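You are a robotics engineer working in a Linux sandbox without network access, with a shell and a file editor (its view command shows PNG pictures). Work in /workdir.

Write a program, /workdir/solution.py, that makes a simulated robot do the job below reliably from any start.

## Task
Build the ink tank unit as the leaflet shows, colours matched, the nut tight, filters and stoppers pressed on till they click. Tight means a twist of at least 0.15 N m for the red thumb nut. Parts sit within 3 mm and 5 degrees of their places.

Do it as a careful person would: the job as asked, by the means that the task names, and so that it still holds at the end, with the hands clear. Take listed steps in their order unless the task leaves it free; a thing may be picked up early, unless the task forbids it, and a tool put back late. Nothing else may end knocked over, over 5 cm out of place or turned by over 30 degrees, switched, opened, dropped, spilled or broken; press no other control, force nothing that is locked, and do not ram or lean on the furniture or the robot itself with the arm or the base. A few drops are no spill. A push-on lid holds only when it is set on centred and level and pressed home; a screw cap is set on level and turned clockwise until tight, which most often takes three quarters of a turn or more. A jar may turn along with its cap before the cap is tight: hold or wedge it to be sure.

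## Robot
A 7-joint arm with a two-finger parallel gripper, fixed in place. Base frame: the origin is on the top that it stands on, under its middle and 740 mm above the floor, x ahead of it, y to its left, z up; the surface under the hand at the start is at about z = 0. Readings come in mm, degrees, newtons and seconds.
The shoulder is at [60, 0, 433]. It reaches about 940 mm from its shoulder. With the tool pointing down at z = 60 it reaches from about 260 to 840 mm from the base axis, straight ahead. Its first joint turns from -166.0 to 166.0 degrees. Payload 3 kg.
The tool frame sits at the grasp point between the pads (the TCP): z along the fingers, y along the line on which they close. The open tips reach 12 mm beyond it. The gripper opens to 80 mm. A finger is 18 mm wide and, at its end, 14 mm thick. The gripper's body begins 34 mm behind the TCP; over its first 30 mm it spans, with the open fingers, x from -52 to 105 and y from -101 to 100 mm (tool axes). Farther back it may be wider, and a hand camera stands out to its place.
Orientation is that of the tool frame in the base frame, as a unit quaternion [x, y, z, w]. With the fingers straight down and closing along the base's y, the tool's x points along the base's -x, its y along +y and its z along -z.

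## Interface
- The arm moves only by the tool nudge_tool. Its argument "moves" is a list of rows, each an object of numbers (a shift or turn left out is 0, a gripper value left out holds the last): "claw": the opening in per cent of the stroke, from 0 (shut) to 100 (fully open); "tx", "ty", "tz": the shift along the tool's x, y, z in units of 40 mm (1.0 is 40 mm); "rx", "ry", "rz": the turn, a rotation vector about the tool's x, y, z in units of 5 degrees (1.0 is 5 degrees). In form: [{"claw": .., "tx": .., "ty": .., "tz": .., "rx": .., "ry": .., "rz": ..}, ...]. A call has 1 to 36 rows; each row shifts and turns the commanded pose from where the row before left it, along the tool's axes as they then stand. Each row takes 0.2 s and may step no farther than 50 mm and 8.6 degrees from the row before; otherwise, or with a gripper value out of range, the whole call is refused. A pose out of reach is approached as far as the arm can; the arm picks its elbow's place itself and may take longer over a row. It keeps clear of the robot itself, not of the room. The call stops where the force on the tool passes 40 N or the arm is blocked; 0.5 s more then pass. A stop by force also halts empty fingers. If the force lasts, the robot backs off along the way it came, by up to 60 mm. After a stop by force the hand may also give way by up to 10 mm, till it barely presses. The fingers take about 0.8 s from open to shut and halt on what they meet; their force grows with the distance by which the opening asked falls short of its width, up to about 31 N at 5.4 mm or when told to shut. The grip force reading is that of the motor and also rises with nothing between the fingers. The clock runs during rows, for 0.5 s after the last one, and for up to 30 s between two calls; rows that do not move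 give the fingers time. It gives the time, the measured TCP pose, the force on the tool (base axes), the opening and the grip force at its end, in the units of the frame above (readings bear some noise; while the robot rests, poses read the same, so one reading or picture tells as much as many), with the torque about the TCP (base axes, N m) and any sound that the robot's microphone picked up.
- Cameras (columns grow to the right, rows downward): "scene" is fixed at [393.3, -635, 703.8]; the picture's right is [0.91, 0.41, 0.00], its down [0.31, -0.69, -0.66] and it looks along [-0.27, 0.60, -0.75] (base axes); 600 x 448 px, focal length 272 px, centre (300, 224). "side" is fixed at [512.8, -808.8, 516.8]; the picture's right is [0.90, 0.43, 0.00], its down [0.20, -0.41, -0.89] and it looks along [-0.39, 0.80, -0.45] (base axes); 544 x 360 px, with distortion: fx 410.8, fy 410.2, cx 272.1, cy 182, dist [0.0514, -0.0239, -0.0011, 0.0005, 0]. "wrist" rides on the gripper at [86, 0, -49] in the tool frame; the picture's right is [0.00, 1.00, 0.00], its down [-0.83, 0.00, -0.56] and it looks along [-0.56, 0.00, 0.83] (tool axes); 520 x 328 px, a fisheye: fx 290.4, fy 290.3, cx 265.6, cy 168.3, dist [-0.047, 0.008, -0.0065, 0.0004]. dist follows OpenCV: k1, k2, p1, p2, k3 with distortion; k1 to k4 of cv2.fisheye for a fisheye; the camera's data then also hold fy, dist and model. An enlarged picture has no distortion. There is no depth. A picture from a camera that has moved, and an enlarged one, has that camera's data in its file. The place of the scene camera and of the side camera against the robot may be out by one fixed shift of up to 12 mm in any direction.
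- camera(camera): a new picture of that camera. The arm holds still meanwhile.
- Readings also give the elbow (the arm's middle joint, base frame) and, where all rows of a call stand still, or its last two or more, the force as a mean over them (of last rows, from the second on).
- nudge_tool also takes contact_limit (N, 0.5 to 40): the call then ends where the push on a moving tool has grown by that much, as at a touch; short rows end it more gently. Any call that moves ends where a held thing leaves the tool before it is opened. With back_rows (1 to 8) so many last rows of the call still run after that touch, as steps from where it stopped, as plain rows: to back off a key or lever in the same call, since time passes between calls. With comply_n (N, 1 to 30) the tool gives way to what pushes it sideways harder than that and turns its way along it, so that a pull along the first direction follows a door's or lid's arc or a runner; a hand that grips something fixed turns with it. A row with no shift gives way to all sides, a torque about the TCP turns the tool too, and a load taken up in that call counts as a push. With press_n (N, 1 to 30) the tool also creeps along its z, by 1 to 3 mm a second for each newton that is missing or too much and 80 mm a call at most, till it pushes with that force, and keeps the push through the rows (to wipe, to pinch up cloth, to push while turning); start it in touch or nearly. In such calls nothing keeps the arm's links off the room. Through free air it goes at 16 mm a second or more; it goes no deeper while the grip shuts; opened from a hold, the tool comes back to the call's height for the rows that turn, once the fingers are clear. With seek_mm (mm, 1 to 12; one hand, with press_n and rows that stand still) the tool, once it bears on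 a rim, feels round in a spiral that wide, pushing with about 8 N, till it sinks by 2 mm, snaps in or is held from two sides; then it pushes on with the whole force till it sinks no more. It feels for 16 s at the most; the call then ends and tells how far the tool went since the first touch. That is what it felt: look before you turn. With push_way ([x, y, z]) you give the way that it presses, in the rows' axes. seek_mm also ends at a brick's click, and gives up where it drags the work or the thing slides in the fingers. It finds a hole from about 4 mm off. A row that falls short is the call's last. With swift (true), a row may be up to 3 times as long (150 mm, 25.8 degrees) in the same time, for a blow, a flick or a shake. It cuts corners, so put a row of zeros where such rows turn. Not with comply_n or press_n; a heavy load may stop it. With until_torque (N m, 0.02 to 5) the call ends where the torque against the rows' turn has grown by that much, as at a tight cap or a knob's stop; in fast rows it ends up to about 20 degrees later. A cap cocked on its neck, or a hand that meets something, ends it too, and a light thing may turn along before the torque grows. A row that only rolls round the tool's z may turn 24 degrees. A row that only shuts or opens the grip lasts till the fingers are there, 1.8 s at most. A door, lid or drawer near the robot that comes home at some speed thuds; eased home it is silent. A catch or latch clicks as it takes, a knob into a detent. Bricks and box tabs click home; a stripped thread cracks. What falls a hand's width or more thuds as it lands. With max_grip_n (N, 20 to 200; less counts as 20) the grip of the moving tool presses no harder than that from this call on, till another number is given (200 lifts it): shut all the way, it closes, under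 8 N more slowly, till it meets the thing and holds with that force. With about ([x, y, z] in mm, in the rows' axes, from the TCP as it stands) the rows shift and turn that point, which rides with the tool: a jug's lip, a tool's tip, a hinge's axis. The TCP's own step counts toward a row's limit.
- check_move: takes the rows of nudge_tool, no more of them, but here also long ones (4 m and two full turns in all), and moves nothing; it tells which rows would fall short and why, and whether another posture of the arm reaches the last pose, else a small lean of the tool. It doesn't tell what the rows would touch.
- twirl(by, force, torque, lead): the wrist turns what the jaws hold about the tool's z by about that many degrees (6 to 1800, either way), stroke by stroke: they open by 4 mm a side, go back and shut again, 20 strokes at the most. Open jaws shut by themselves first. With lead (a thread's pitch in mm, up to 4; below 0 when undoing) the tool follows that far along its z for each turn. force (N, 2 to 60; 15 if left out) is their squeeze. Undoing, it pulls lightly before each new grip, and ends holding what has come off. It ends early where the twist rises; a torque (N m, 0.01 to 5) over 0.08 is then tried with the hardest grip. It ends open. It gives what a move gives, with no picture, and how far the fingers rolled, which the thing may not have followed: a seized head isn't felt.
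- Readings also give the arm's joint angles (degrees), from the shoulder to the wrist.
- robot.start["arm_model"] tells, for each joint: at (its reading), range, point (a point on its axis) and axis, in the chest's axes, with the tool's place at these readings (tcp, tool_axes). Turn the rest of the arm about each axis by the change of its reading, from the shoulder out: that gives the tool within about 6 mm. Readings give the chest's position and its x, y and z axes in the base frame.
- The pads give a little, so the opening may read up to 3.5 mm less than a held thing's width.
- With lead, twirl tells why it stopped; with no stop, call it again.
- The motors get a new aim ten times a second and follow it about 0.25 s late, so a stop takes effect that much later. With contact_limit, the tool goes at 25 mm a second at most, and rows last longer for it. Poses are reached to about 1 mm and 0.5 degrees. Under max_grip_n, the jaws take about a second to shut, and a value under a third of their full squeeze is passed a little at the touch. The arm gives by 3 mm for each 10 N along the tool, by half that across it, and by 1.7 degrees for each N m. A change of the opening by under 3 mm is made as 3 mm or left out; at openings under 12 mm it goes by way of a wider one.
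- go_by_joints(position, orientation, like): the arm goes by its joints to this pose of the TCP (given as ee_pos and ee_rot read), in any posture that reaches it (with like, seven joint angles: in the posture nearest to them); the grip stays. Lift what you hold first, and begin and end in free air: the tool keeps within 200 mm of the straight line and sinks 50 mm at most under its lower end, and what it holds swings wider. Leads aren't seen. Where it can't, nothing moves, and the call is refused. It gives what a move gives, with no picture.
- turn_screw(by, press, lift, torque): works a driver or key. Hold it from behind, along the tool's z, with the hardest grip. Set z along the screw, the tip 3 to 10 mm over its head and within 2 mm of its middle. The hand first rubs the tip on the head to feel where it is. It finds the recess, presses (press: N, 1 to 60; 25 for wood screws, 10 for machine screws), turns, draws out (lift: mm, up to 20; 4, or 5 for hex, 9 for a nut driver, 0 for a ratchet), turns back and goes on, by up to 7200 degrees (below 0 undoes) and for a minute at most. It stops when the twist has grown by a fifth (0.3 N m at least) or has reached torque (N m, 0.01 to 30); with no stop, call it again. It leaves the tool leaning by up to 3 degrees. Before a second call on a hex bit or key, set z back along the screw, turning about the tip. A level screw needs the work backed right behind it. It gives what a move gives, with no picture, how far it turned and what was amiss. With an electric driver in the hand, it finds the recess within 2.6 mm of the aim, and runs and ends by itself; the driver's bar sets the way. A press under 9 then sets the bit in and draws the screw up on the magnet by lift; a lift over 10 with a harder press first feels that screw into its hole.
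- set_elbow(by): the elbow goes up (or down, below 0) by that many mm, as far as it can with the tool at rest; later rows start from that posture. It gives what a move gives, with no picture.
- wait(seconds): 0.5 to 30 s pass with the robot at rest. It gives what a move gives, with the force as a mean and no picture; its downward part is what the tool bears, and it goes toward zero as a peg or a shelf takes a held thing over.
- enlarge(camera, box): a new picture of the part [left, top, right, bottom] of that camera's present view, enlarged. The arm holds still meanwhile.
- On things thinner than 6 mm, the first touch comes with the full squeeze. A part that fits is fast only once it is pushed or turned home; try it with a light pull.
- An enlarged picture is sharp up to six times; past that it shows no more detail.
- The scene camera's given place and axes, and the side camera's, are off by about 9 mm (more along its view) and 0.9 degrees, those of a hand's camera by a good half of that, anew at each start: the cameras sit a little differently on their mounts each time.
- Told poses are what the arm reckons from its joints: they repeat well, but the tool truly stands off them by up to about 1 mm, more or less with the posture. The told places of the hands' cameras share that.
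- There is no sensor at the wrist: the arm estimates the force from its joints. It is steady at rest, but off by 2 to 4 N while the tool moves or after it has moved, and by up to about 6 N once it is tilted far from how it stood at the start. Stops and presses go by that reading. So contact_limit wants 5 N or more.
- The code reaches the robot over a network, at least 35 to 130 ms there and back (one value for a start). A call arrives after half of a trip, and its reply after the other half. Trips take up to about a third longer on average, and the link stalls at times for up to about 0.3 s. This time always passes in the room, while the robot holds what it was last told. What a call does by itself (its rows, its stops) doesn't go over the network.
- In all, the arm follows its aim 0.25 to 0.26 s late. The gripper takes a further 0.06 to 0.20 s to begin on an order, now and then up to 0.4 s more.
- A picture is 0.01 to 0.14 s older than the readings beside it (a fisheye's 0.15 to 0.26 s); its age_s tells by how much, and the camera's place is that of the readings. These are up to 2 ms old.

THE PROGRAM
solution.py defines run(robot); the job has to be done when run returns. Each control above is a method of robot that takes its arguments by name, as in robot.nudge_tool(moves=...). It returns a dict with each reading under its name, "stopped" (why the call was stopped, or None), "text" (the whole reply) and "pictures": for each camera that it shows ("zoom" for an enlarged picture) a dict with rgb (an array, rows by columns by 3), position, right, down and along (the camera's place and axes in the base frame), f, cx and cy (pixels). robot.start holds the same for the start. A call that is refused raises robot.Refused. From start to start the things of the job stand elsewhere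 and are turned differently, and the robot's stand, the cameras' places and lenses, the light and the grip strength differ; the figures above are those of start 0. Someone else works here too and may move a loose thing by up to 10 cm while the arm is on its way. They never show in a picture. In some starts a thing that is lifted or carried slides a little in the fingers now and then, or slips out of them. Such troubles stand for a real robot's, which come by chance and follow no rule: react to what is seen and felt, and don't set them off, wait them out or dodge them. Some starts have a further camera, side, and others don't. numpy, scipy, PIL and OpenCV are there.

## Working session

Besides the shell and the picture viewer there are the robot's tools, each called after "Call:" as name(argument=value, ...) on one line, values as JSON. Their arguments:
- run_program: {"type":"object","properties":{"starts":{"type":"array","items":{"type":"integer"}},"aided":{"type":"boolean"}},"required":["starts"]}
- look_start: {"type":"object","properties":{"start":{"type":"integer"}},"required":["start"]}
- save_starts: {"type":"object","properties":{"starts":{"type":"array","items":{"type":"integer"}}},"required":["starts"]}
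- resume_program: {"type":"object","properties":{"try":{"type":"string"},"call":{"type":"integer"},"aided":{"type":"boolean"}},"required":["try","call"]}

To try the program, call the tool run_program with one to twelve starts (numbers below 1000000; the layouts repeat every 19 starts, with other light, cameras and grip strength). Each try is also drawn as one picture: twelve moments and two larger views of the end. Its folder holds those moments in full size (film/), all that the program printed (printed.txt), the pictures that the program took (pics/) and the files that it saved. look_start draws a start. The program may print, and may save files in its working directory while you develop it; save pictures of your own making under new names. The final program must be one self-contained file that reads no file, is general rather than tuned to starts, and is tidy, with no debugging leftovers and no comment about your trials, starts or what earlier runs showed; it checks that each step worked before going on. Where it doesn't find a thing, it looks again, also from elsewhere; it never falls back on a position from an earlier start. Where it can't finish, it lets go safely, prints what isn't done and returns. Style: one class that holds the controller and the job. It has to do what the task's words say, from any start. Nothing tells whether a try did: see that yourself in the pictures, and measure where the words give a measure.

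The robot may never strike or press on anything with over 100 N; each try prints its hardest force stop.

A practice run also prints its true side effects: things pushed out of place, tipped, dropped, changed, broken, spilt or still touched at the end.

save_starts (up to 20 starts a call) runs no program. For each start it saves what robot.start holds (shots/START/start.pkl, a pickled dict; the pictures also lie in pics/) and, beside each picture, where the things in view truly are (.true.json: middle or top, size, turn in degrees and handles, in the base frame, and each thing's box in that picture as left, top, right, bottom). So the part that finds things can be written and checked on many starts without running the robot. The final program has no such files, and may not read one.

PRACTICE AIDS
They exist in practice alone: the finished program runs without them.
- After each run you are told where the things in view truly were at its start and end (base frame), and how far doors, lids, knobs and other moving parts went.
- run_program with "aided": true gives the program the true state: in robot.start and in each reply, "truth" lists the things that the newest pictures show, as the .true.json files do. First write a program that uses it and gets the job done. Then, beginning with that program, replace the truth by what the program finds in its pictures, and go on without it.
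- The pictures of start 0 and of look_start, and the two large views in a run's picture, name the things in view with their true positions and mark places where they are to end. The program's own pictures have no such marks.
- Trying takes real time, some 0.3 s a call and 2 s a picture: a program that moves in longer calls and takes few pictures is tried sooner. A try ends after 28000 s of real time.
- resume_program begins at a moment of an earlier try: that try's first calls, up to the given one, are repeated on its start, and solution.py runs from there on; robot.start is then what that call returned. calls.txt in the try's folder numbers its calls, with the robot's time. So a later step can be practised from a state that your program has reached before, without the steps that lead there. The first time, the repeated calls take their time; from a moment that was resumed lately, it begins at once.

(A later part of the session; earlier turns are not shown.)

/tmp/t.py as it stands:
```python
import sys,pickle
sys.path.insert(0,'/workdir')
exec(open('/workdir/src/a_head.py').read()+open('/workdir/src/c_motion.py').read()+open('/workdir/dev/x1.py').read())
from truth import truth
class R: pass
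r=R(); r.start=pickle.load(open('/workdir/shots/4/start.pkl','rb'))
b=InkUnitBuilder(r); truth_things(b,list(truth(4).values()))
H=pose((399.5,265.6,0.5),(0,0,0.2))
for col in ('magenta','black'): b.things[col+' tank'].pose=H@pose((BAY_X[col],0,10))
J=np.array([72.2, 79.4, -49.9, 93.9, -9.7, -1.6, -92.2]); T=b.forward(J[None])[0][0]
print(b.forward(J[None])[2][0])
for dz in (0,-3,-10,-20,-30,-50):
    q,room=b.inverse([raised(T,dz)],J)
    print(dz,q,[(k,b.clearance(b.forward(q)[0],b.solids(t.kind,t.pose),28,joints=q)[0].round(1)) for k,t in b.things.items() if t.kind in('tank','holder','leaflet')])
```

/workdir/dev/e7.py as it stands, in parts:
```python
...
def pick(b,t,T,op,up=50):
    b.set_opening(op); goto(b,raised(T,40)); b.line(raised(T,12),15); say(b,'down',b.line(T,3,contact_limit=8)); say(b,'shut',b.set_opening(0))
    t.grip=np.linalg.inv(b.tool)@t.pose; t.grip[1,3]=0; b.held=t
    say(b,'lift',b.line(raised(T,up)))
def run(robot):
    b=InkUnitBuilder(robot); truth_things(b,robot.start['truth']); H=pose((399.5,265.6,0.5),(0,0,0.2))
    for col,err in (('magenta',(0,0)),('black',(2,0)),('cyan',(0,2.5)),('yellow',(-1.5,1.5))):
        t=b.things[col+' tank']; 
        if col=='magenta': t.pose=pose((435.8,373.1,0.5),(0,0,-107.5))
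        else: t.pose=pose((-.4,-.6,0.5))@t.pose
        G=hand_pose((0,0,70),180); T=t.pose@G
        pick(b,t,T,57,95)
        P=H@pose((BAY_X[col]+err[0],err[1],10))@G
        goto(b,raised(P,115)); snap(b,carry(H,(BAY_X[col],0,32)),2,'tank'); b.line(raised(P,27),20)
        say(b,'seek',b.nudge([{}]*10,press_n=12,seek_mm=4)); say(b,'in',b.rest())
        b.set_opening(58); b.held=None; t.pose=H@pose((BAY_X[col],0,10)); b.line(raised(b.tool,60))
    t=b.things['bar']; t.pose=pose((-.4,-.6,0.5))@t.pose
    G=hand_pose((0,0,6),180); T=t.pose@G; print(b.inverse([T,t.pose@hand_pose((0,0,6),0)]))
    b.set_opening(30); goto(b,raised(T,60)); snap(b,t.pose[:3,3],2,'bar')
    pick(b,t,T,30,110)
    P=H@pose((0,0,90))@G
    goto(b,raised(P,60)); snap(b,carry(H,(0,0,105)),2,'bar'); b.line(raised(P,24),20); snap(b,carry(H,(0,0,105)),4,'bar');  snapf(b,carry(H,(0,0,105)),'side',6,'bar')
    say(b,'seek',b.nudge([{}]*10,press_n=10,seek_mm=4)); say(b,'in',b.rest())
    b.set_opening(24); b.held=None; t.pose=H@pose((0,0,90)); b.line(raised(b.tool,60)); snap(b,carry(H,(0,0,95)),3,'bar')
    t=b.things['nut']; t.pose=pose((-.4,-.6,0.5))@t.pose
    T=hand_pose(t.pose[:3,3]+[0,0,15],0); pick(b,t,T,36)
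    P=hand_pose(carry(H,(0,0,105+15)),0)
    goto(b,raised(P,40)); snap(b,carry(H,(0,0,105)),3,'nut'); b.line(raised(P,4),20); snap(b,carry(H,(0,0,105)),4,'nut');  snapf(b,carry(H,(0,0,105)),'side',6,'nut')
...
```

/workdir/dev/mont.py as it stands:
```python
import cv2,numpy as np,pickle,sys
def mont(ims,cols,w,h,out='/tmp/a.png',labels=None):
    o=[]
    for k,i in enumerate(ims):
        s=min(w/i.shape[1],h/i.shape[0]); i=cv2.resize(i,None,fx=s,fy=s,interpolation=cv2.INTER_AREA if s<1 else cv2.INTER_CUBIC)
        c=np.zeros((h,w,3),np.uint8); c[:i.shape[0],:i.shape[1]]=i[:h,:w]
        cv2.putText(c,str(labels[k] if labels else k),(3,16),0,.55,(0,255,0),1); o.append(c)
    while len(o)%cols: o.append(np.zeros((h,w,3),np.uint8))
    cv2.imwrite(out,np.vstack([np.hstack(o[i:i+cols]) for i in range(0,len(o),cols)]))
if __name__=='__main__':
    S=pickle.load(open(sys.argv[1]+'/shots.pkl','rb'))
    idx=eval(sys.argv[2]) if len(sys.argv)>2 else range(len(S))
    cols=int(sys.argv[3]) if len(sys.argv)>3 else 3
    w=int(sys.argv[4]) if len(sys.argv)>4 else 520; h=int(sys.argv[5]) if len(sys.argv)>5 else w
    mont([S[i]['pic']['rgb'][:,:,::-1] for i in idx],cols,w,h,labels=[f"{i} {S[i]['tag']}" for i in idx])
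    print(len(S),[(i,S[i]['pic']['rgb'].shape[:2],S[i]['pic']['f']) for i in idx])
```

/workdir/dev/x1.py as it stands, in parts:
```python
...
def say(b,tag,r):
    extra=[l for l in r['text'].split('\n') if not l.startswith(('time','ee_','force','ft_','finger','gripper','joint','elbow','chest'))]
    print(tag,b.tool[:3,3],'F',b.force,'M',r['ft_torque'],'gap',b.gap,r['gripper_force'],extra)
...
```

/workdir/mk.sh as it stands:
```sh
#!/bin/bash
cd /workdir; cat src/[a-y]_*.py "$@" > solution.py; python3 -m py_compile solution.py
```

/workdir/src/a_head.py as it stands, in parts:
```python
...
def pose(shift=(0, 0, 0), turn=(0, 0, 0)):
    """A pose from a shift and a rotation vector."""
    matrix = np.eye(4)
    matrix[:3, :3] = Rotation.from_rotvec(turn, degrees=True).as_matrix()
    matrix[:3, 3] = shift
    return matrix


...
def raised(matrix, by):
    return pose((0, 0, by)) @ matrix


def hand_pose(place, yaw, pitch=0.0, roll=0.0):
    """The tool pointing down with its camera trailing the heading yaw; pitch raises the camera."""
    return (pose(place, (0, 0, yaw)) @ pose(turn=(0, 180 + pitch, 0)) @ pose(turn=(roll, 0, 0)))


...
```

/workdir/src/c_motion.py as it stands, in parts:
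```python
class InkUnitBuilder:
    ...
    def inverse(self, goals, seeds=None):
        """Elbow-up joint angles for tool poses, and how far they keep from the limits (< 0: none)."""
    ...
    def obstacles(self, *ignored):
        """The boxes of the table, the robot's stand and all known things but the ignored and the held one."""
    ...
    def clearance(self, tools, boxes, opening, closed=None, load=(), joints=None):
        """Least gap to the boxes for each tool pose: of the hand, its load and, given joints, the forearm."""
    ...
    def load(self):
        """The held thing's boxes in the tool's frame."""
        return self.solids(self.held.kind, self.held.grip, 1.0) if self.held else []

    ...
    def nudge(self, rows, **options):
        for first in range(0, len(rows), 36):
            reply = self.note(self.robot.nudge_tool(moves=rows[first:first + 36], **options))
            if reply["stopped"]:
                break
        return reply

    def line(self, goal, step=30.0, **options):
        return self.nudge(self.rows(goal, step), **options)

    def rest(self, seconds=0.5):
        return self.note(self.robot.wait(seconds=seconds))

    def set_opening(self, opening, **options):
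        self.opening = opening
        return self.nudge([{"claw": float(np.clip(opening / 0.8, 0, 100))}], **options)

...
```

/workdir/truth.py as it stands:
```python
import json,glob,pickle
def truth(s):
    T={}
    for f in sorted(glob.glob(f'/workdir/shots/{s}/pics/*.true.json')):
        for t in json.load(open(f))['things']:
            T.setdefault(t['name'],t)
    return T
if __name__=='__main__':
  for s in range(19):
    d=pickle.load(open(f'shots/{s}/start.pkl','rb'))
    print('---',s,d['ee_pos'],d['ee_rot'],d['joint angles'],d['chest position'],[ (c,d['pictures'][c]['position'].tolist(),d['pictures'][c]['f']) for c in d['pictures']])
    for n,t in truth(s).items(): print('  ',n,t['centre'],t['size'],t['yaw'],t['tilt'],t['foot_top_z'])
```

Call:
run_program(starts=[4], aided=true)

```text
start 4: the program crashed; ended at 91 s after 48 calls; force stops 0; side effects: none; picture: runs/012_start4/film.png
truly, at the start (base frame, mm): ink tank holder middle [400.0, 266.0, 53.0], turned 0.0 degrees; cyan ink tank middle [210.0, 269.0, 48.0], turned 0.0 degrees; magenta ink tank middle [436.0, 374.0, 42.0], turned -108.0 degrees; yellow ink tank middle [210.0, 195.0, 48.0], turned 0.0 degrees; black ink tank middle [332.0, 382.0, 42.0], turned -172.0 degrees; clamp bar middle [90.0, 286.0, 19.0], turned 90.0 degrees; cyan stopper middle [746.0, 249.0, 14.0], turned 91.0 degrees; cyan air filter middle [738.0, 297.0, 15.0], turned -107.0 degrees; magenta stopper middle [603.0, 75.0, 8.0], turned 118.0 degrees; magenta air filter middle [750.0, 384.0, 15.0], turned 86.0 degrees; yellow stopper middle [684.0, 179.0, 14.0], turned -147.0 degrees; yellow air filter middle [409.0, 448.0, 9.0], turned 60.0 degrees; black stopper middle [689.0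, 235.0, 14.0], turned -86.0 degrees; black air filter middle [714.0, 343.0, 15.0], turned -12.0 degrees; red thumb nut middle [638.0, 298.0, 14.0], turned 140.0 degrees; ink unit leaflet middle [400.0, 586.0, 133.0], turned 0.0 degrees
truly, at the end (base frame, mm): ink tank holder middle [400.0, 265.0, 53.0], turned 0.0 degrees; cyan ink tank middle [322.0, 265.0, 52.0], turned 1.0 degrees; magenta ink tank middle [368.0, 265.0, 52.0], turned 0.0 degrees; yellow ink tank middle [210.0, 195.0, 48.0], turned 0.0 degrees; black ink tank middle [478.0, 266.0, 52.0], turned 1.0 degrees; clamp bar middle [90.0, 286.0, 19.0], turned 90.0 degrees; cyan stopper middle [746.0, 249.0, 14.0], turned 91.0 degrees; cyan air filter middle [738.0, 297.0, 15.0], turned -107.0 degrees; magenta stopper middle [603.0, 75.0, 8.0], turned 118.0 degrees; magenta air filter middle [750.0, 384.0, 15.0], turned 86.0 degrees; yellow stopper middle [684.0, 179.0, 14.0], turned -147.0 degrees; yellow air filter middle [409.0, 448.0, 9.0], turned 60.0 degrees; black stopper middle [689.0, 235.0, 14.0], turned -86.0 degrees; black air filter middle [714.0, 343.0, 15.0], turned -12.0 degrees; red thumb nut middle [638.0, 298.0, 14.0], turned 140.0 degrees; ink tank tray middle [110.0, 306.0, 7.0], turned 0.0 degrees
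ap 49.6 31.1 ['mean force: [-1.05, 0.46, 6.89]', 'the tool went since the first touch: [-2.6, -2.8, 0.5]', 'stopped in row 10: it sank and bears again, or is held from two sides; the commanded pose is now the measured one']
in [365.5 263.4  80.5] F [-0.2  0.3  1.2] M [0.12, -0.18, 0.13] gap 49.6 30.9 ['mean force: [-0.24, 0.61, 1.24]']
down [331.7 381.1  70.5] F [-0.6  0.1  2.6] M [-0.17, -0.1, 0.13] gap 58.5 0.1 []
shut [331.5 381.   70.3] F [-0.5  0.1  2.8] M [-0.2, -0.1, 0.13] gap 49.6 31.1 ['mean force: [-0.53, 0.18, 2.57]']
lift [331.1 381.4 165.6] F [-0.3  0.7  0.9] M [-0.05, -0.11, 0.13] gap 49.6 31.0 []
seek [478.5 265.8  80.5] F [-2.4  0.   1.8] M [0.01, -0.52, 0.14] gap 49.6 31.1 ['mean force: [-2.79, -1.44, 6.42]', 'the tool went since the first touch: [-0.9, -0.2, -22.5]', 'stopped in row 10: it sank and bears again, or is held from two sides; the commanded pose is now the measured one']
in [478.5 265.7  80.4] F [-2.4  0.3  2.4] M [0.0, -0.53, 0.14] gap 49.6 30.7 ['mean force: [-2.54, 0.14, 2.59]']
down [209.4 268.3  77.1] F [-0.2 -1.   2.6] M [0.29, -0.17, 0.19] gap 58.5 0.0 []
shut [209.5 268.3  77.1] F [-0.6 -1.   2.5] M [0.24, -0.13, 0.16] gap 49.6 30.7 ['mean force: [-0.42, -1.14, 2.76]']
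lift [209.3 267.6 170.9] F [-1.1  0.2  0.7] M [-0.06, -0.18, 0.1] gap 49.6 31.3 []
seek [321.3 264.6  81.1] F [-1.1  0.  -0.2] M [0.02, -0.2, 0.06] gap 49.6 31.0 ['mean force: [-0.15, -0.18, 7.02]', 'the tool went since the first touch: [-2.1, -3.0, -24.0]', 'stopped in row 10: it sank and bears again, or is held from two sides; the commanded pose is now the measured one']
in [321.4 264.5  81.1] F [-1.   0.   0.1] M [0.09, -0.11, 0.04] gap 49.6 31.0 ['mean force: [-0.98, 0.17, 0.23]']
Traceback (most recent call last):
  File "solution.py", line 394, in run
    pick(b,t,T,57,95)
    ~~~~^^^^^^^^^^^^^
  File "solution.py", line 384, in pick
    b.set_opening(op); goto(b,raised(T,40)); b.line(raised(T,12),15); say(b,'down',b.line(T,3,contact_limit=8)); say(b,'shut',b.set_opening(0))
                       ~~~~^^^^^^^^^^^^^^^^
  File "solution.py", line 361, in goto
    if room[0]<0: raise RuntimeError('no ik %s'%q)
                  ^^^^^^^^^^^^^^^^^^^^^^^^^^^^^^^^
RuntimeError: no ik [[  52.43   14.77   -0.    174.     -0.01  -12.6  -127.56]]
```

```bash
cd /workdir && python3 - <<'EOF'
s=open('dev/e7.py').read()
s=s.replace("G=hand_pose((0,0,70),180); T=t.pose@G\n        pick","G=hand_pose((0,0,70),180,-22 if col=='yellow' else 0); T=t.pose@G\n        pick")
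s=s.replace("say(b,'seek',b.nudge([{}]*10,press_n=12,seek_mm=4)); say(b,'in',b.rest())\n        b.set_opening(58)",
"say(b,'low',b.line(raised(P,-2),3,contact_limit=7))\n        if b.tool[2,3]>P[2,3]+4: say(b,'seek',b.nudge([{}]*10,press_n=12,seek_mm=4,push_way=(-b.tool[2,:3]).tolist()))\n        say(b,'in',b.rest())\n        b.set_opening(58)")
open('dev/e7.py','w').write(s)
EOF
cat > /tmp/t2.py <<'EOF'
exec(open('/tmp/t.py').read().split("J=np")[0])
t=b.things['yellow tank']
for yaw in (0,180):
  for p in (-22,22):
    T=t.pose@hand_pose((0,0,70),yaw,p); P=H@pose((32,0,10))@hand_pose((0,0,70),yaw,p)
    print(yaw,p,b.inverse([T,raised(T,40),raised(T,95),P,raised(P,115)])[1])
t=b.things['bar']
for yaw in (0,180):
  for p in (-22,0,22):
    T=t.pose@hand_pose((0,0,6),yaw,p); P=H@pose((0,0,90))@hand_pose((0,0,6),yaw,p)
    print(yaw,p,b.inverse([T,raised(T,40),raised(T,110),P,raised(P,60)])[1],b.clearance([T],b.obstacles(t),30))
EOF
python3 /tmp/t2.py
```

```text
0 -22 [-1.   -1.   -1.   13.56 13.03]
0 22 [11.94  7.68  2.85 46.15 42.17]
180 -22 [11.94  7.67  2.84 46.13 42.16]
180 22 [13.14  8.43  0.39 13.56 27.7 ]
0 -22 [-1.   -1.   -1.   13.35 16.96] [-42.85]
0 0 [10.74  7.72  1.2  27.71 24.6 ] [-43.89]
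0 22 [22.25 18.62 14.14 39.99 37.5 ] [-8.61]
180 -22 [22.23 18.6  14.12 39.97 37.49] [-3.5]
180 0 [10.72  7.7   1.18 27.7  24.59] [-3.5]
180 22 [-1.   -1.   -1.   13.35 29.03] [-10.29]
```

```bash
cd /workdir && python3 - <<'EOF'
s=open('dev/e7.py').read()
s=s.replace("G=hand_pose((0,0,6),180); T=t.pose@G;","G=hand_pose((0,0,6),180,-22); T=t.pose@G;")
s=s.replace("pick(b,t,T,30,110)","pick(b,t,T,30,15); b.line(pose((0,50,15))@T); b.line(pose((0,50,110))@T)")
open('dev/e7.py','w').write(s)
EOF
./mk.sh dev/x1.py dev/e7.py
```

```text
(no output)
```

Call:
run_program(starts=[4], aided=true)

```text
start 4: the program ran to its end; ended at 335 s after 122 calls; force stops 0; side effects: none; picture: runs/013_start4/film.png
truly, at the start (base frame, mm): ink tank holder middle [400.0, 266.0, 53.0], turned 0.0 degrees; cyan ink tank middle [210.0, 269.0, 48.0], turned 0.0 degrees; magenta ink tank middle [436.0, 374.0, 42.0], turned -108.0 degrees; yellow ink tank middle [210.0, 195.0, 48.0], turned 0.0 degrees; black ink tank middle [332.0, 382.0, 42.0], turned -172.0 degrees; clamp bar middle [90.0, 286.0, 19.0], turned 90.0 degrees; cyan stopper middle [746.0, 249.0, 14.0], turned 91.0 degrees; cyan air filter middle [738.0, 297.0, 15.0], turned -107.0 degrees; magenta stopper middle [603.0, 75.0, 8.0], turned 118.0 degrees; magenta air filter middle [750.0, 384.0, 15.0], turned 86.0 degrees; yellow stopper middle [684.0, 179.0, 14.0], turned -147.0 degrees; yellow air filter middle [409.0, 448.0, 9.0], turned 60.0 degrees; black stopper middle [689.0, 235.0, 14.0], turned -86.0 degrees; black air filter middle [714.0, 343.0, 15.0], turned -12.0 degrees; red thumb nut middle [638.0, 298.0, 14.0], turned 140.0 degrees; ink unit leaflet middle [400.0,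 586.0, 133.0], turned 0.0 degrees
truly, at the end (base frame, mm): ink tank holder middle [400.0, 266.0, 53.0], turned 0.0 degrees; cyan ink tank middle [322.0, 266.0, 51.0], turned -1.0 degrees; magenta ink tank middle [367.0, 266.0, 51.0], turned 0.0 degrees; yellow ink tank middle [432.0, 266.0, 51.0], turned 0.0 degrees; black ink tank middle [478.0, 266.0, 51.0], turned -1.0 degrees; clamp bar middle [399.0, 266.0, 90.0], turned 0.0 degrees; cyan stopper middle [745.0, 249.0, 14.0], turned -179.0 degrees; cyan air filter middle [737.0, 297.0, 14.0], turned 163.0 degrees; magenta stopper middle [603.0, 75.0, 8.0], turned 118.0 degrees; magenta air filter middle [748.0, 384.0, 14.0], turned 175.0 degrees; yellow stopper middle [685.0, 178.0, 14.0], turned -56.0 degrees; yellow air filter middle [409.0, 448.0, 9.0], turned 60.0 degrees; black stopper middle [688.0, 235.0, 14.0], turned -176.0 degrees; black air filter middle [714.0, 341.0, 14.0], turned -102.0 degrees; red thumb nut middle [400.0, 266.0, 102.0], turned 91.0 degrees; ink unit leaflet middle [400.0, 586.0, 133.0], turned 0.0 degrees
0.01, -0.22, 0.24] gap 50.0 30.7 ['mean force: [-2.14, 0.41, 7.13]', 'the tool went since the first touch: [1.0, -1.9, -23.7]', 'stopped in row 10: it sank and bears again, or is held from two sides; the commanded pose is now the measured one']
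in [431.5 265.9  81. ] F [-1.   0.2  0.3] M [-0.01, -0.18, 0.24] gap 50.0 30.7 ['mean force: [-1.1, 0.19, 0.48]']
(array([[  87.07,   35.64,   -2.  ,  151.92,   -2.49,   14.4 , -182.24],
       [  84.07,   40.65,   -0.  ,  161.67,   -0.  ,  -22.31,   -5.92]]), array([22.08, 10.69]))
down [ 89.6 285.3  26.3] F [-2.9  0.6  1.3] M [-0.03, -0.59, 0.15] gap 30.0 0.1 []
shut [ 89.6 285.2  26.3] F [-2.   0.2  3.6] M [0.15, -0.54, 0.08] gap 12.9 30.7 ['mean force: [-2.07, 0.28, 2.05]']
lift [ 89.5 285.4  40.1] F [-3.2 -0.2 -0.8] M [-0.05, -0.48, 0.06] gap 12.9 31.6 []
seek [398.9 265.6  97.1] F [-0.6  0.   2.3] M [-0.05, -0.17, 0.07] gap 12.9 30.7 ['mean force: [4.02, -0.52, 4.4]', 'the tool went since the first touch: [0.0, 0.4, -15.7]', 'stopped in row 10: it sank and bears again, or is held from two sides; the commanded pose is now the measured one']
in [398.9 265.5  97.1] F [-1.4 -0.2  1.8] M [-0.04, -0.13, 0.07] gap 12.9 31.2 ['mean force: [-1.18, -0.18, 1.88]']
down [637.6 296.9  21.7] F [0.9 0.6 1.1] M [-0.06, -0.12, 0.14] gap 35.9 0.0 []
shut [637.5 296.8  21.4] F [0.9 0.6 1.3] M [-0.08, -0.11, 0.15] gap 23.3 31.3 ['mean force: [1.03, 0.54, 1.15]']
lift [636.8 297.1  70.7] F [-1.2 -0.9 -0.4] M [0.0, -0.11, -0.1] gap 23.3 31.2 []
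seek [398.6 265.1 116.2] F [-1.8  1.9  1.9] M [-0.05, -0.43, 0.17] gap 23.3 30.9 ['mean force: [-2.8, 0.2, 5.93]', 'the tool went since the first touch: [0.0, -0.1, 0.0]', 'stopped in row 10: it sank and bears again, or is held from two sides; the commanded pose is now the measured one']
in [398.6 265.1 116.2] F [-2.4  3.1  1.1] M [-0.19, -0.5, 0.18] gap 23.3 30.9 ['mean force: [-2.15, 2.61, 1.12]']
twirl [399.7 264.9 113.8] F [-1.1  0.8  0.3] M [-0.1, -0.08, 0.08] gap 37.4 0.1 ['mean force: [-1.28, 0.86, 0.3]', 'strokes: 7']
227.5 [ 64.8  26.6 -18.6 145.1  41.4  11.7 119.2]
twirl [399.6 265.  110.9] F [-1.5  0.7  1.4] M [-0.14, -0.41, 0.15] gap 37.4 0.0 ['mean force: [-1.52, 0.68, 1.23]', 'strokes: 6']
289.2 [ 65.6  27.3 -19.4 144.5  42.7  12.7 119.4]
twirl [399.6 265.3 109.8] F [-0.4  0.5  2.1] M [-0.06, -0.12, 0.07] gap 37.0 0.0 ['mean force: [-0.5, 0.6, 2.15]', 'strokes: 5', 'stopped: the twist at the wrist rose to the torque asked for']
332.8 [ 41.   24.8  -2.3 147.    1.8   8.5  29.5]
```

```bash
cd /workdir && cut -c1-300 runs/013_start4/printed.txt | head -24; python3 dev/mont.py runs/013_start4 "range(len(S))" 5 390 390; tail -15 runs/013_start4/calls.txt
```

```text
down [435.7 373.4  70.2] F [0.3 0.5 0.5] M [-0.15, -0.01, 0.1] gap 57.0 0.0 []
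shut [436.  372.9  70.1] F [-0.2  0.1  0.5] M [-0.15, -0.06, 0.1] gap 49.6 31.0 ['mean force: [-0.07, 0.35, 0.54]']
lift [435.2 372.7 165.9] F [-0.4  0.8 -0.5] M [-0.04, -0.28, 0.03] gap 49.6 31.1 []
low [367.4 266.   80.1] F [-2.3 -0.3  0.6] M [-0.05, -0.25, 0.2] gap 49.6 30.6 ["stopped in row 10: the force on the tool changed by as much as was asked; the commanded pose now lies on the row's line, as far along as the tool got"]
in [367.5 266.   80.1] F [-2.4 -0.7  0.9] M [-0.01, -0.27, 0.13] gap 49.6 30.9 ['mean force: [-2.36, -0.56, 0.88]']
down [332.4 382.1  70.6] F [-0.1  0.   1.4] M [-0.19, -0.12, -0.04] gap 58.5 0.2 []
shut [332.3 382.1  70.7] F [0.1 0.  1.3] M [-0.17, -0.12, -0.04] gap 49.6 31.3 ['mean force: [-0.12, -0.09, 1.43]']
lift [331.3 381.  165.9] F [-1.5  0.7  0.4] M [-0.18, -0.22, 0.01] gap 49.6 30.6 []
low [478.7 266.5 103.3] F [-1.3 -0.4  1. ] M [-0.04, -0.14, 0.21] gap 49.6 31.1 ["stopped in row 4: the force on the tool changed by as much as was asked; the commanded pose now lies on the row's line, as far along as the tool got"]
seek [478.1 265.9  80.9] F [-1.1  0.   1.5] M [-0.09, -0.23, 0.12] gap 49.6 31.1 ['mean force: [-2.03, -0.99, 6.59]', 'the tool went since the first touch: [-0.5, -0.5, -22.6]', 'stopped in row 10: it sank and bears again, or is held from two sides; the commanded pose is now the measured one']
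in [478.  265.8  80.9] F [-0.8  0.   0.8] M [-0.11, -0.22, 0.12] gap 49.6 30.4 ['mean force: [-1.01, -0.16, 0.91]']
down [209.6 268.7  76.8] F [-2.  -1.1  1.9] M [0.01, -0.44, 0.16] gap 58.5 0.0 []
shut [209.6 268.7  76.8] F [-1.9 -1.2  1.9] M [0.03, -0.44, 0.15] gap 49.6 31.0 ['mean force: [-2.07, -1.16, 1.99]']
lift [209.1 267.6 172.2] F [-0.3  1.8 -1.6] M [-0.29, -0.22, -0.02] gap 49.6 31.6 []
low [321.9 268.7 105. ] F [-1.7  0.5  1.4] M [0.0, -0.24, 0.06] gap 49.6 31.3 ["stopped in row 3: the force on the tool changed by as much as was asked; the commanded pose now lies on the row's line, as far along as the tool got"]
seek [321.7 265.7  80.8] F [-1.7 -0.7  0.2] M [0.0, -0.39, 0.01] gap 49.6 30.8 ['mean force: [-2.33, 0.26, 7.76]', 'the tool went since the first touch: [-0.5, -2.9, -23.8]', 'stopped in row 10: it sank and bears again, or is held from two sides; the commanded pose is now the measured one']
in [321.8 265.8  80.6] F [-1.6 -0.1  0.7] M [0.01, -0.34, 0.14] gap 49.6 31.0 ['mean force: [-1.44, -0.38, 0.79]']
down [209.3 194.1  76.7] F [0.1 0.  2. ] M [-0.01, -0.04, 0.09] gap 58.5 0.1 []
shut [209.3 194.5  76.8] F [-0.5  1.1  0.1] M [-0.13, -0.11, 0.22] gap 50.0 30.9 ['mean force: [-0.36, 0.73, 0.9]']
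lift [209.5 194.3 171.9] F [-2.5  0.6  0. ] M [-0.01, -0.25, 0.01] gap 50.0 30.9 []
low [430.2 267.8 104.9] F [-2.2 -0.7  2.8] M [-0.08, -0.3, 0.0] gap 50.0 31.4 ["stopped in row 3: the force on the tool changed by as much as was asked; the commanded pose now lies on the row's line, as far along as the tool got"]
seek [431.6 265.8  81. ] F [-1.9  0.   1.8] M [0.01, -0.22, 0.24] gap 50.0 30.7 ['mean force: [-2.14, 0.41, 7.13]', 'the tool went since the first touch: [1.0, -1.9, -23.7]', 'stopped in row 10: it sank and bears again, or is held from two sides; the commanded pose is now the measured one']
in [431.5 265.9  81. ] F [-1.   0.2  0.3] M [-0.01, -0.18, 0.24] gap 50.0 30.7 ['mean force: [-1.1, 0.19, 0.48]']
(array([[  87.07,   35.64,   -2.  ,  151.92,   -2.49,   14.4 , -182.24],
18 [(0, (520, 520), 521.2), (1, (520, 520), 522.4), (2, (520, 520), 521.2), (3, (520, 520), 471.2), (4, (520, 520), 532.2), (5, (520, 520), 534.0), (6, (520, 520), 1078.7), (7, (358, 544), 2521.4), (8, (520, 520), 836.1), (9, (520, 520), 835.5), (10, (520, 520), 1077.7), (11, (358, 544), 2521.4), (12, (520, 520), 1054.2), (13, (358, 544), 2521.4), (14, (358, 544), 2521.4), (15, (358, 544), 2521.4), (16, (358, 544), 2521.4), (17, (520, 520), 1122.1)]
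108 157.5 s enlarge
109 163.0 s nudge_tool
110 164.2 s wait
111 165.3 s wait
112 165.5 s enlarge
113 165.6 s enlarge
114 227.5 s twirl
115 227.7 s enlarge
116 289.2 s twirl
117 289.3 s enlarge
118 332.8 s twirl
119 332.9 s enlarge
120 333.9 s nudge_tool
121 335.0 s wait
122 335.2 s enlarge
```

View /tmp/a.png

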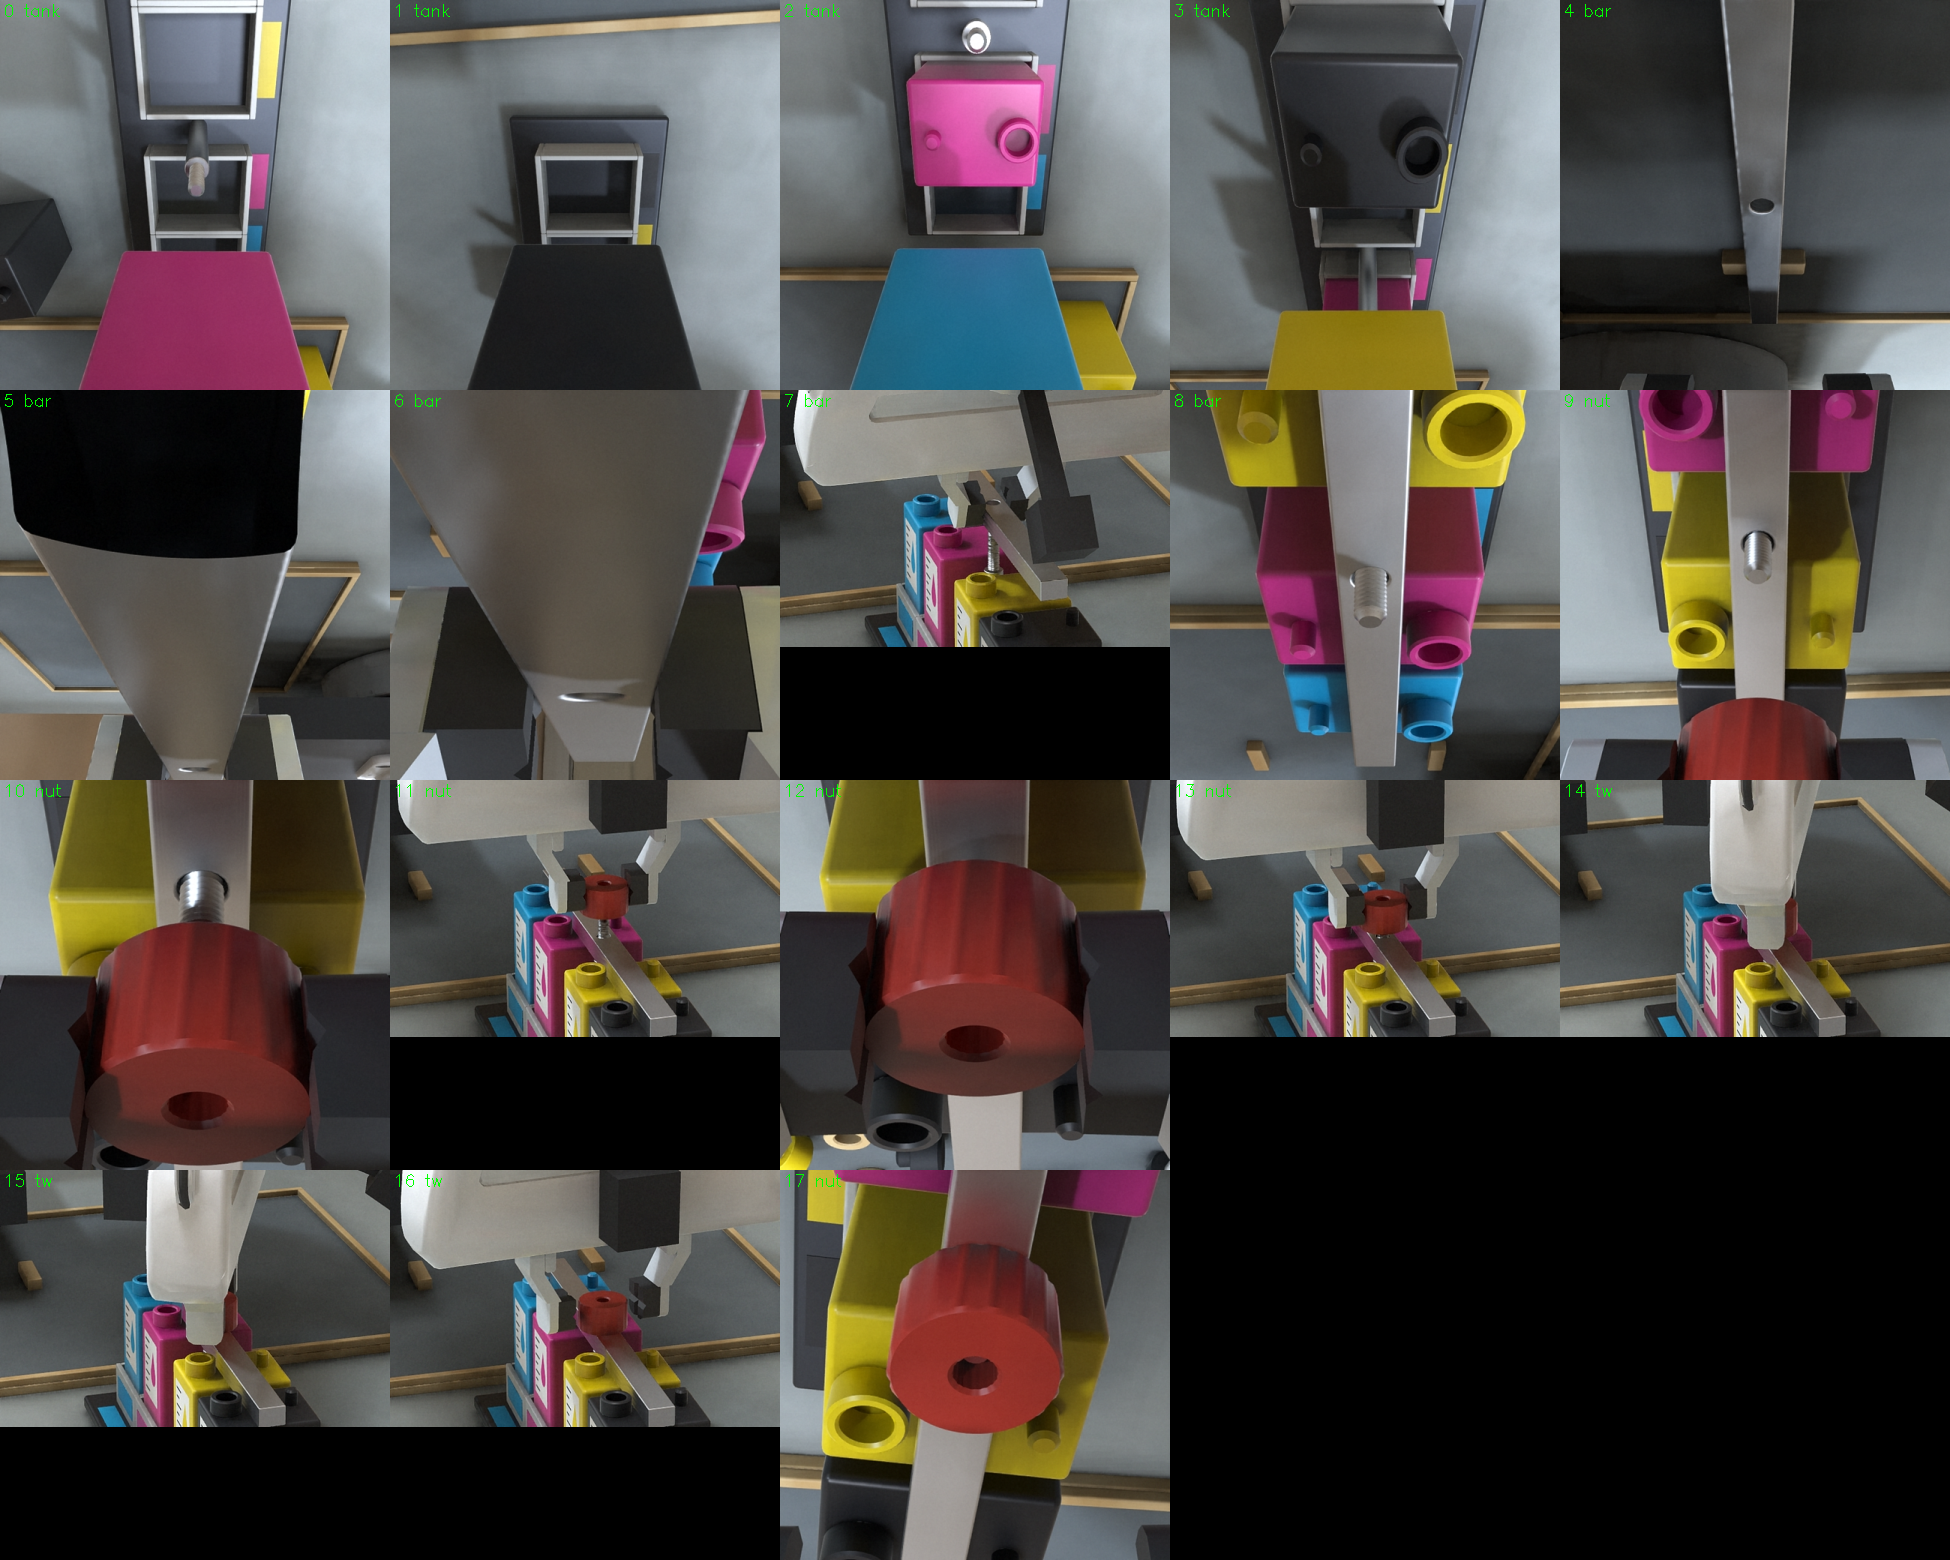

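```bash
cd /workdir && python3 - <<'EOF'
from truth import truth
import numpy as np
for s in range(19):
    T=truth(s); h=T['ink tank holder']; a=np.radians(h['yaw']); R=np.array([[np.cos(a),np.sin(a)],[-np.sin(a),np.cos(a)]])
    out=[]
    for n,t in T.items():
        if 'leaflet' in n or 'tray' in n or 'bar' in n: out.append((n.split()[-2][:4]+n.split()[-1][:4],(R@(np.array(t['centre'][:2])-h['centre'][:2])).round().astype(int).tolist(),int((t['yaw']-h['yaw']+180)%360-180),t['centre'][2]))
    P=np.array([R@(np.array(t['centre'][:2])-h['centre'][:2]) for n,t in T.items() if 'leaflet' not in n and 'tray' not in n])
    print(s,h['centre'][:2],h['yaw'],out,P.min(0).round(),P.max(0).round(),len(T))
EOF
python3 - <<'EOF'
import sys; sys.path.insert(0,'/workdir/dev')
from mont import *
mont([pickle.load(open(f'/workdir/shots/{s}/start.pkl','rb'))['pictures']['wrist']['rgb'][:,:,::-1] for s in range(19)],4,480,303)
EOF
```

```text
0 [266.0, 50.0] -90.0 [('clambar', [-310, 20], 90, 19.0), ('unitleaf', [0, 320], 0, 133.0)] [-310. -225.] [460. 150.] 16
1 [500.0, 216.0] 0.0 [('clambar', [-310, 20], 90, 19.0)] [-310. -225.] [333. 145.] 15
2 [266.0, 50.0] -90.0 [('clambar', [-310, 20], 90, 19.0), ('fitttray', [285, 37], 1, 8.0)] [-310. -245.] [447. 153.] 16
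3 [266.0, 150.0] -90.0 [('clambar', [-310, 20], 90, 19.0), ('unitleaf', [0, 320], 0, 133.0)] [-310. -176.] [461. 164.] 16
4 [400.0, 266.0] 0.0 [('clambar', [-310, 20], 90, 19.0), ('unitleaf', [0, 320], 0, 133.0)] [-310. -191.] [350. 182.] 16
5 [506.0, 201.0] -135.0 [('clambar', [-310, 21], 90, 19.0)] [-310. -197.] [447. 158.] 15
6 [266.0, 50.0] -90.0 [('clambar', [-310, 20], 90, 19.0), ('fitttray', [290, 40], 0, 8.0)] [-310. -265.] [445. 149.] 16
7 [266.0, 50.0] -90.0 [('clambar', [-310, 20], 90, 19.0), ('fitttray', [290, 40], 0, 8.0)] [-310. -187.] [462. 147.] 16
8 [266.0, 50.0] -90.0 [('clambar', [-310, 20], 90, 19.0), ('unitleaf', [0, 320], 0, 133.0)] [-310. -251.] [457. 145.] 16
9 [450.0, 266.0] 0.0 [('clambar', [-310, 20], 90, 19.0)] [-310. -253.] [375. 163.] 15
10 [266.0, 250.0] -90.0 [('clambar', [-310, 20], 90, 19.0), ('unitleaf', [0, 320], 0, 133.0)] [-310.  -97.] [446. 122.] 16
11 [266.0, 150.0] -90.0 [('clambar', [-310, 20], 90, 19.0), ('fitttray', [290, 40], 0, 8.0), ('unitleaf', [-8, 315], -1, 133.0)] [-310.  -71.] [489. 162.] 15
12 [450.0, 266.0] 0.0 [('clambar', [-310, 20], 90, 19.0), ('tanktray', [-290, 40], 0, 7.0)] [-310. -144.] [412. 135.] 16
13 [266.0, 50.0] -90.0 [('clambar', [-310, 20], 90, 19.0), ('tanktray', [-290, 40], 0, 7.0)] [-310. -204.] [391. 177.] 16
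14 [436.0, -59.0] -45.0 [('clambar', [-310, 19], 90, 19.0), ('unitleaf', [0, 320], 0, 133.0)] [-310. -187.] [434. 174.] 16
15 [266.0, 50.0] -90.0 [('clambar', [-310, 20], 90, 19.0), ('unitleaf', [0, 320], 0, 133.0)] [-310. -213.] [458. 132.] 16
16 [450.0, 266.0] 0.0 [('clambar', [-310, 20], 90, 19.0), ('unitleaf', [0, 320], 0, 133.0)] [-310. -172.] [412. 158.] 16
17 [266.0, 50.0] -90.0 [('clambar', [-310, 20], 90, 19.0), ('fitttray', [290, 40], 12, 8.0)] [-310. -214.] [427. 142.] 16
18 [400.0, 266.0] 0.0 [('clambar', [-310, 20], 90, 19.0), ('unitleaf', [0, 320], 0, 133.0)] [-310. -173.] [384. 177.] 16
```

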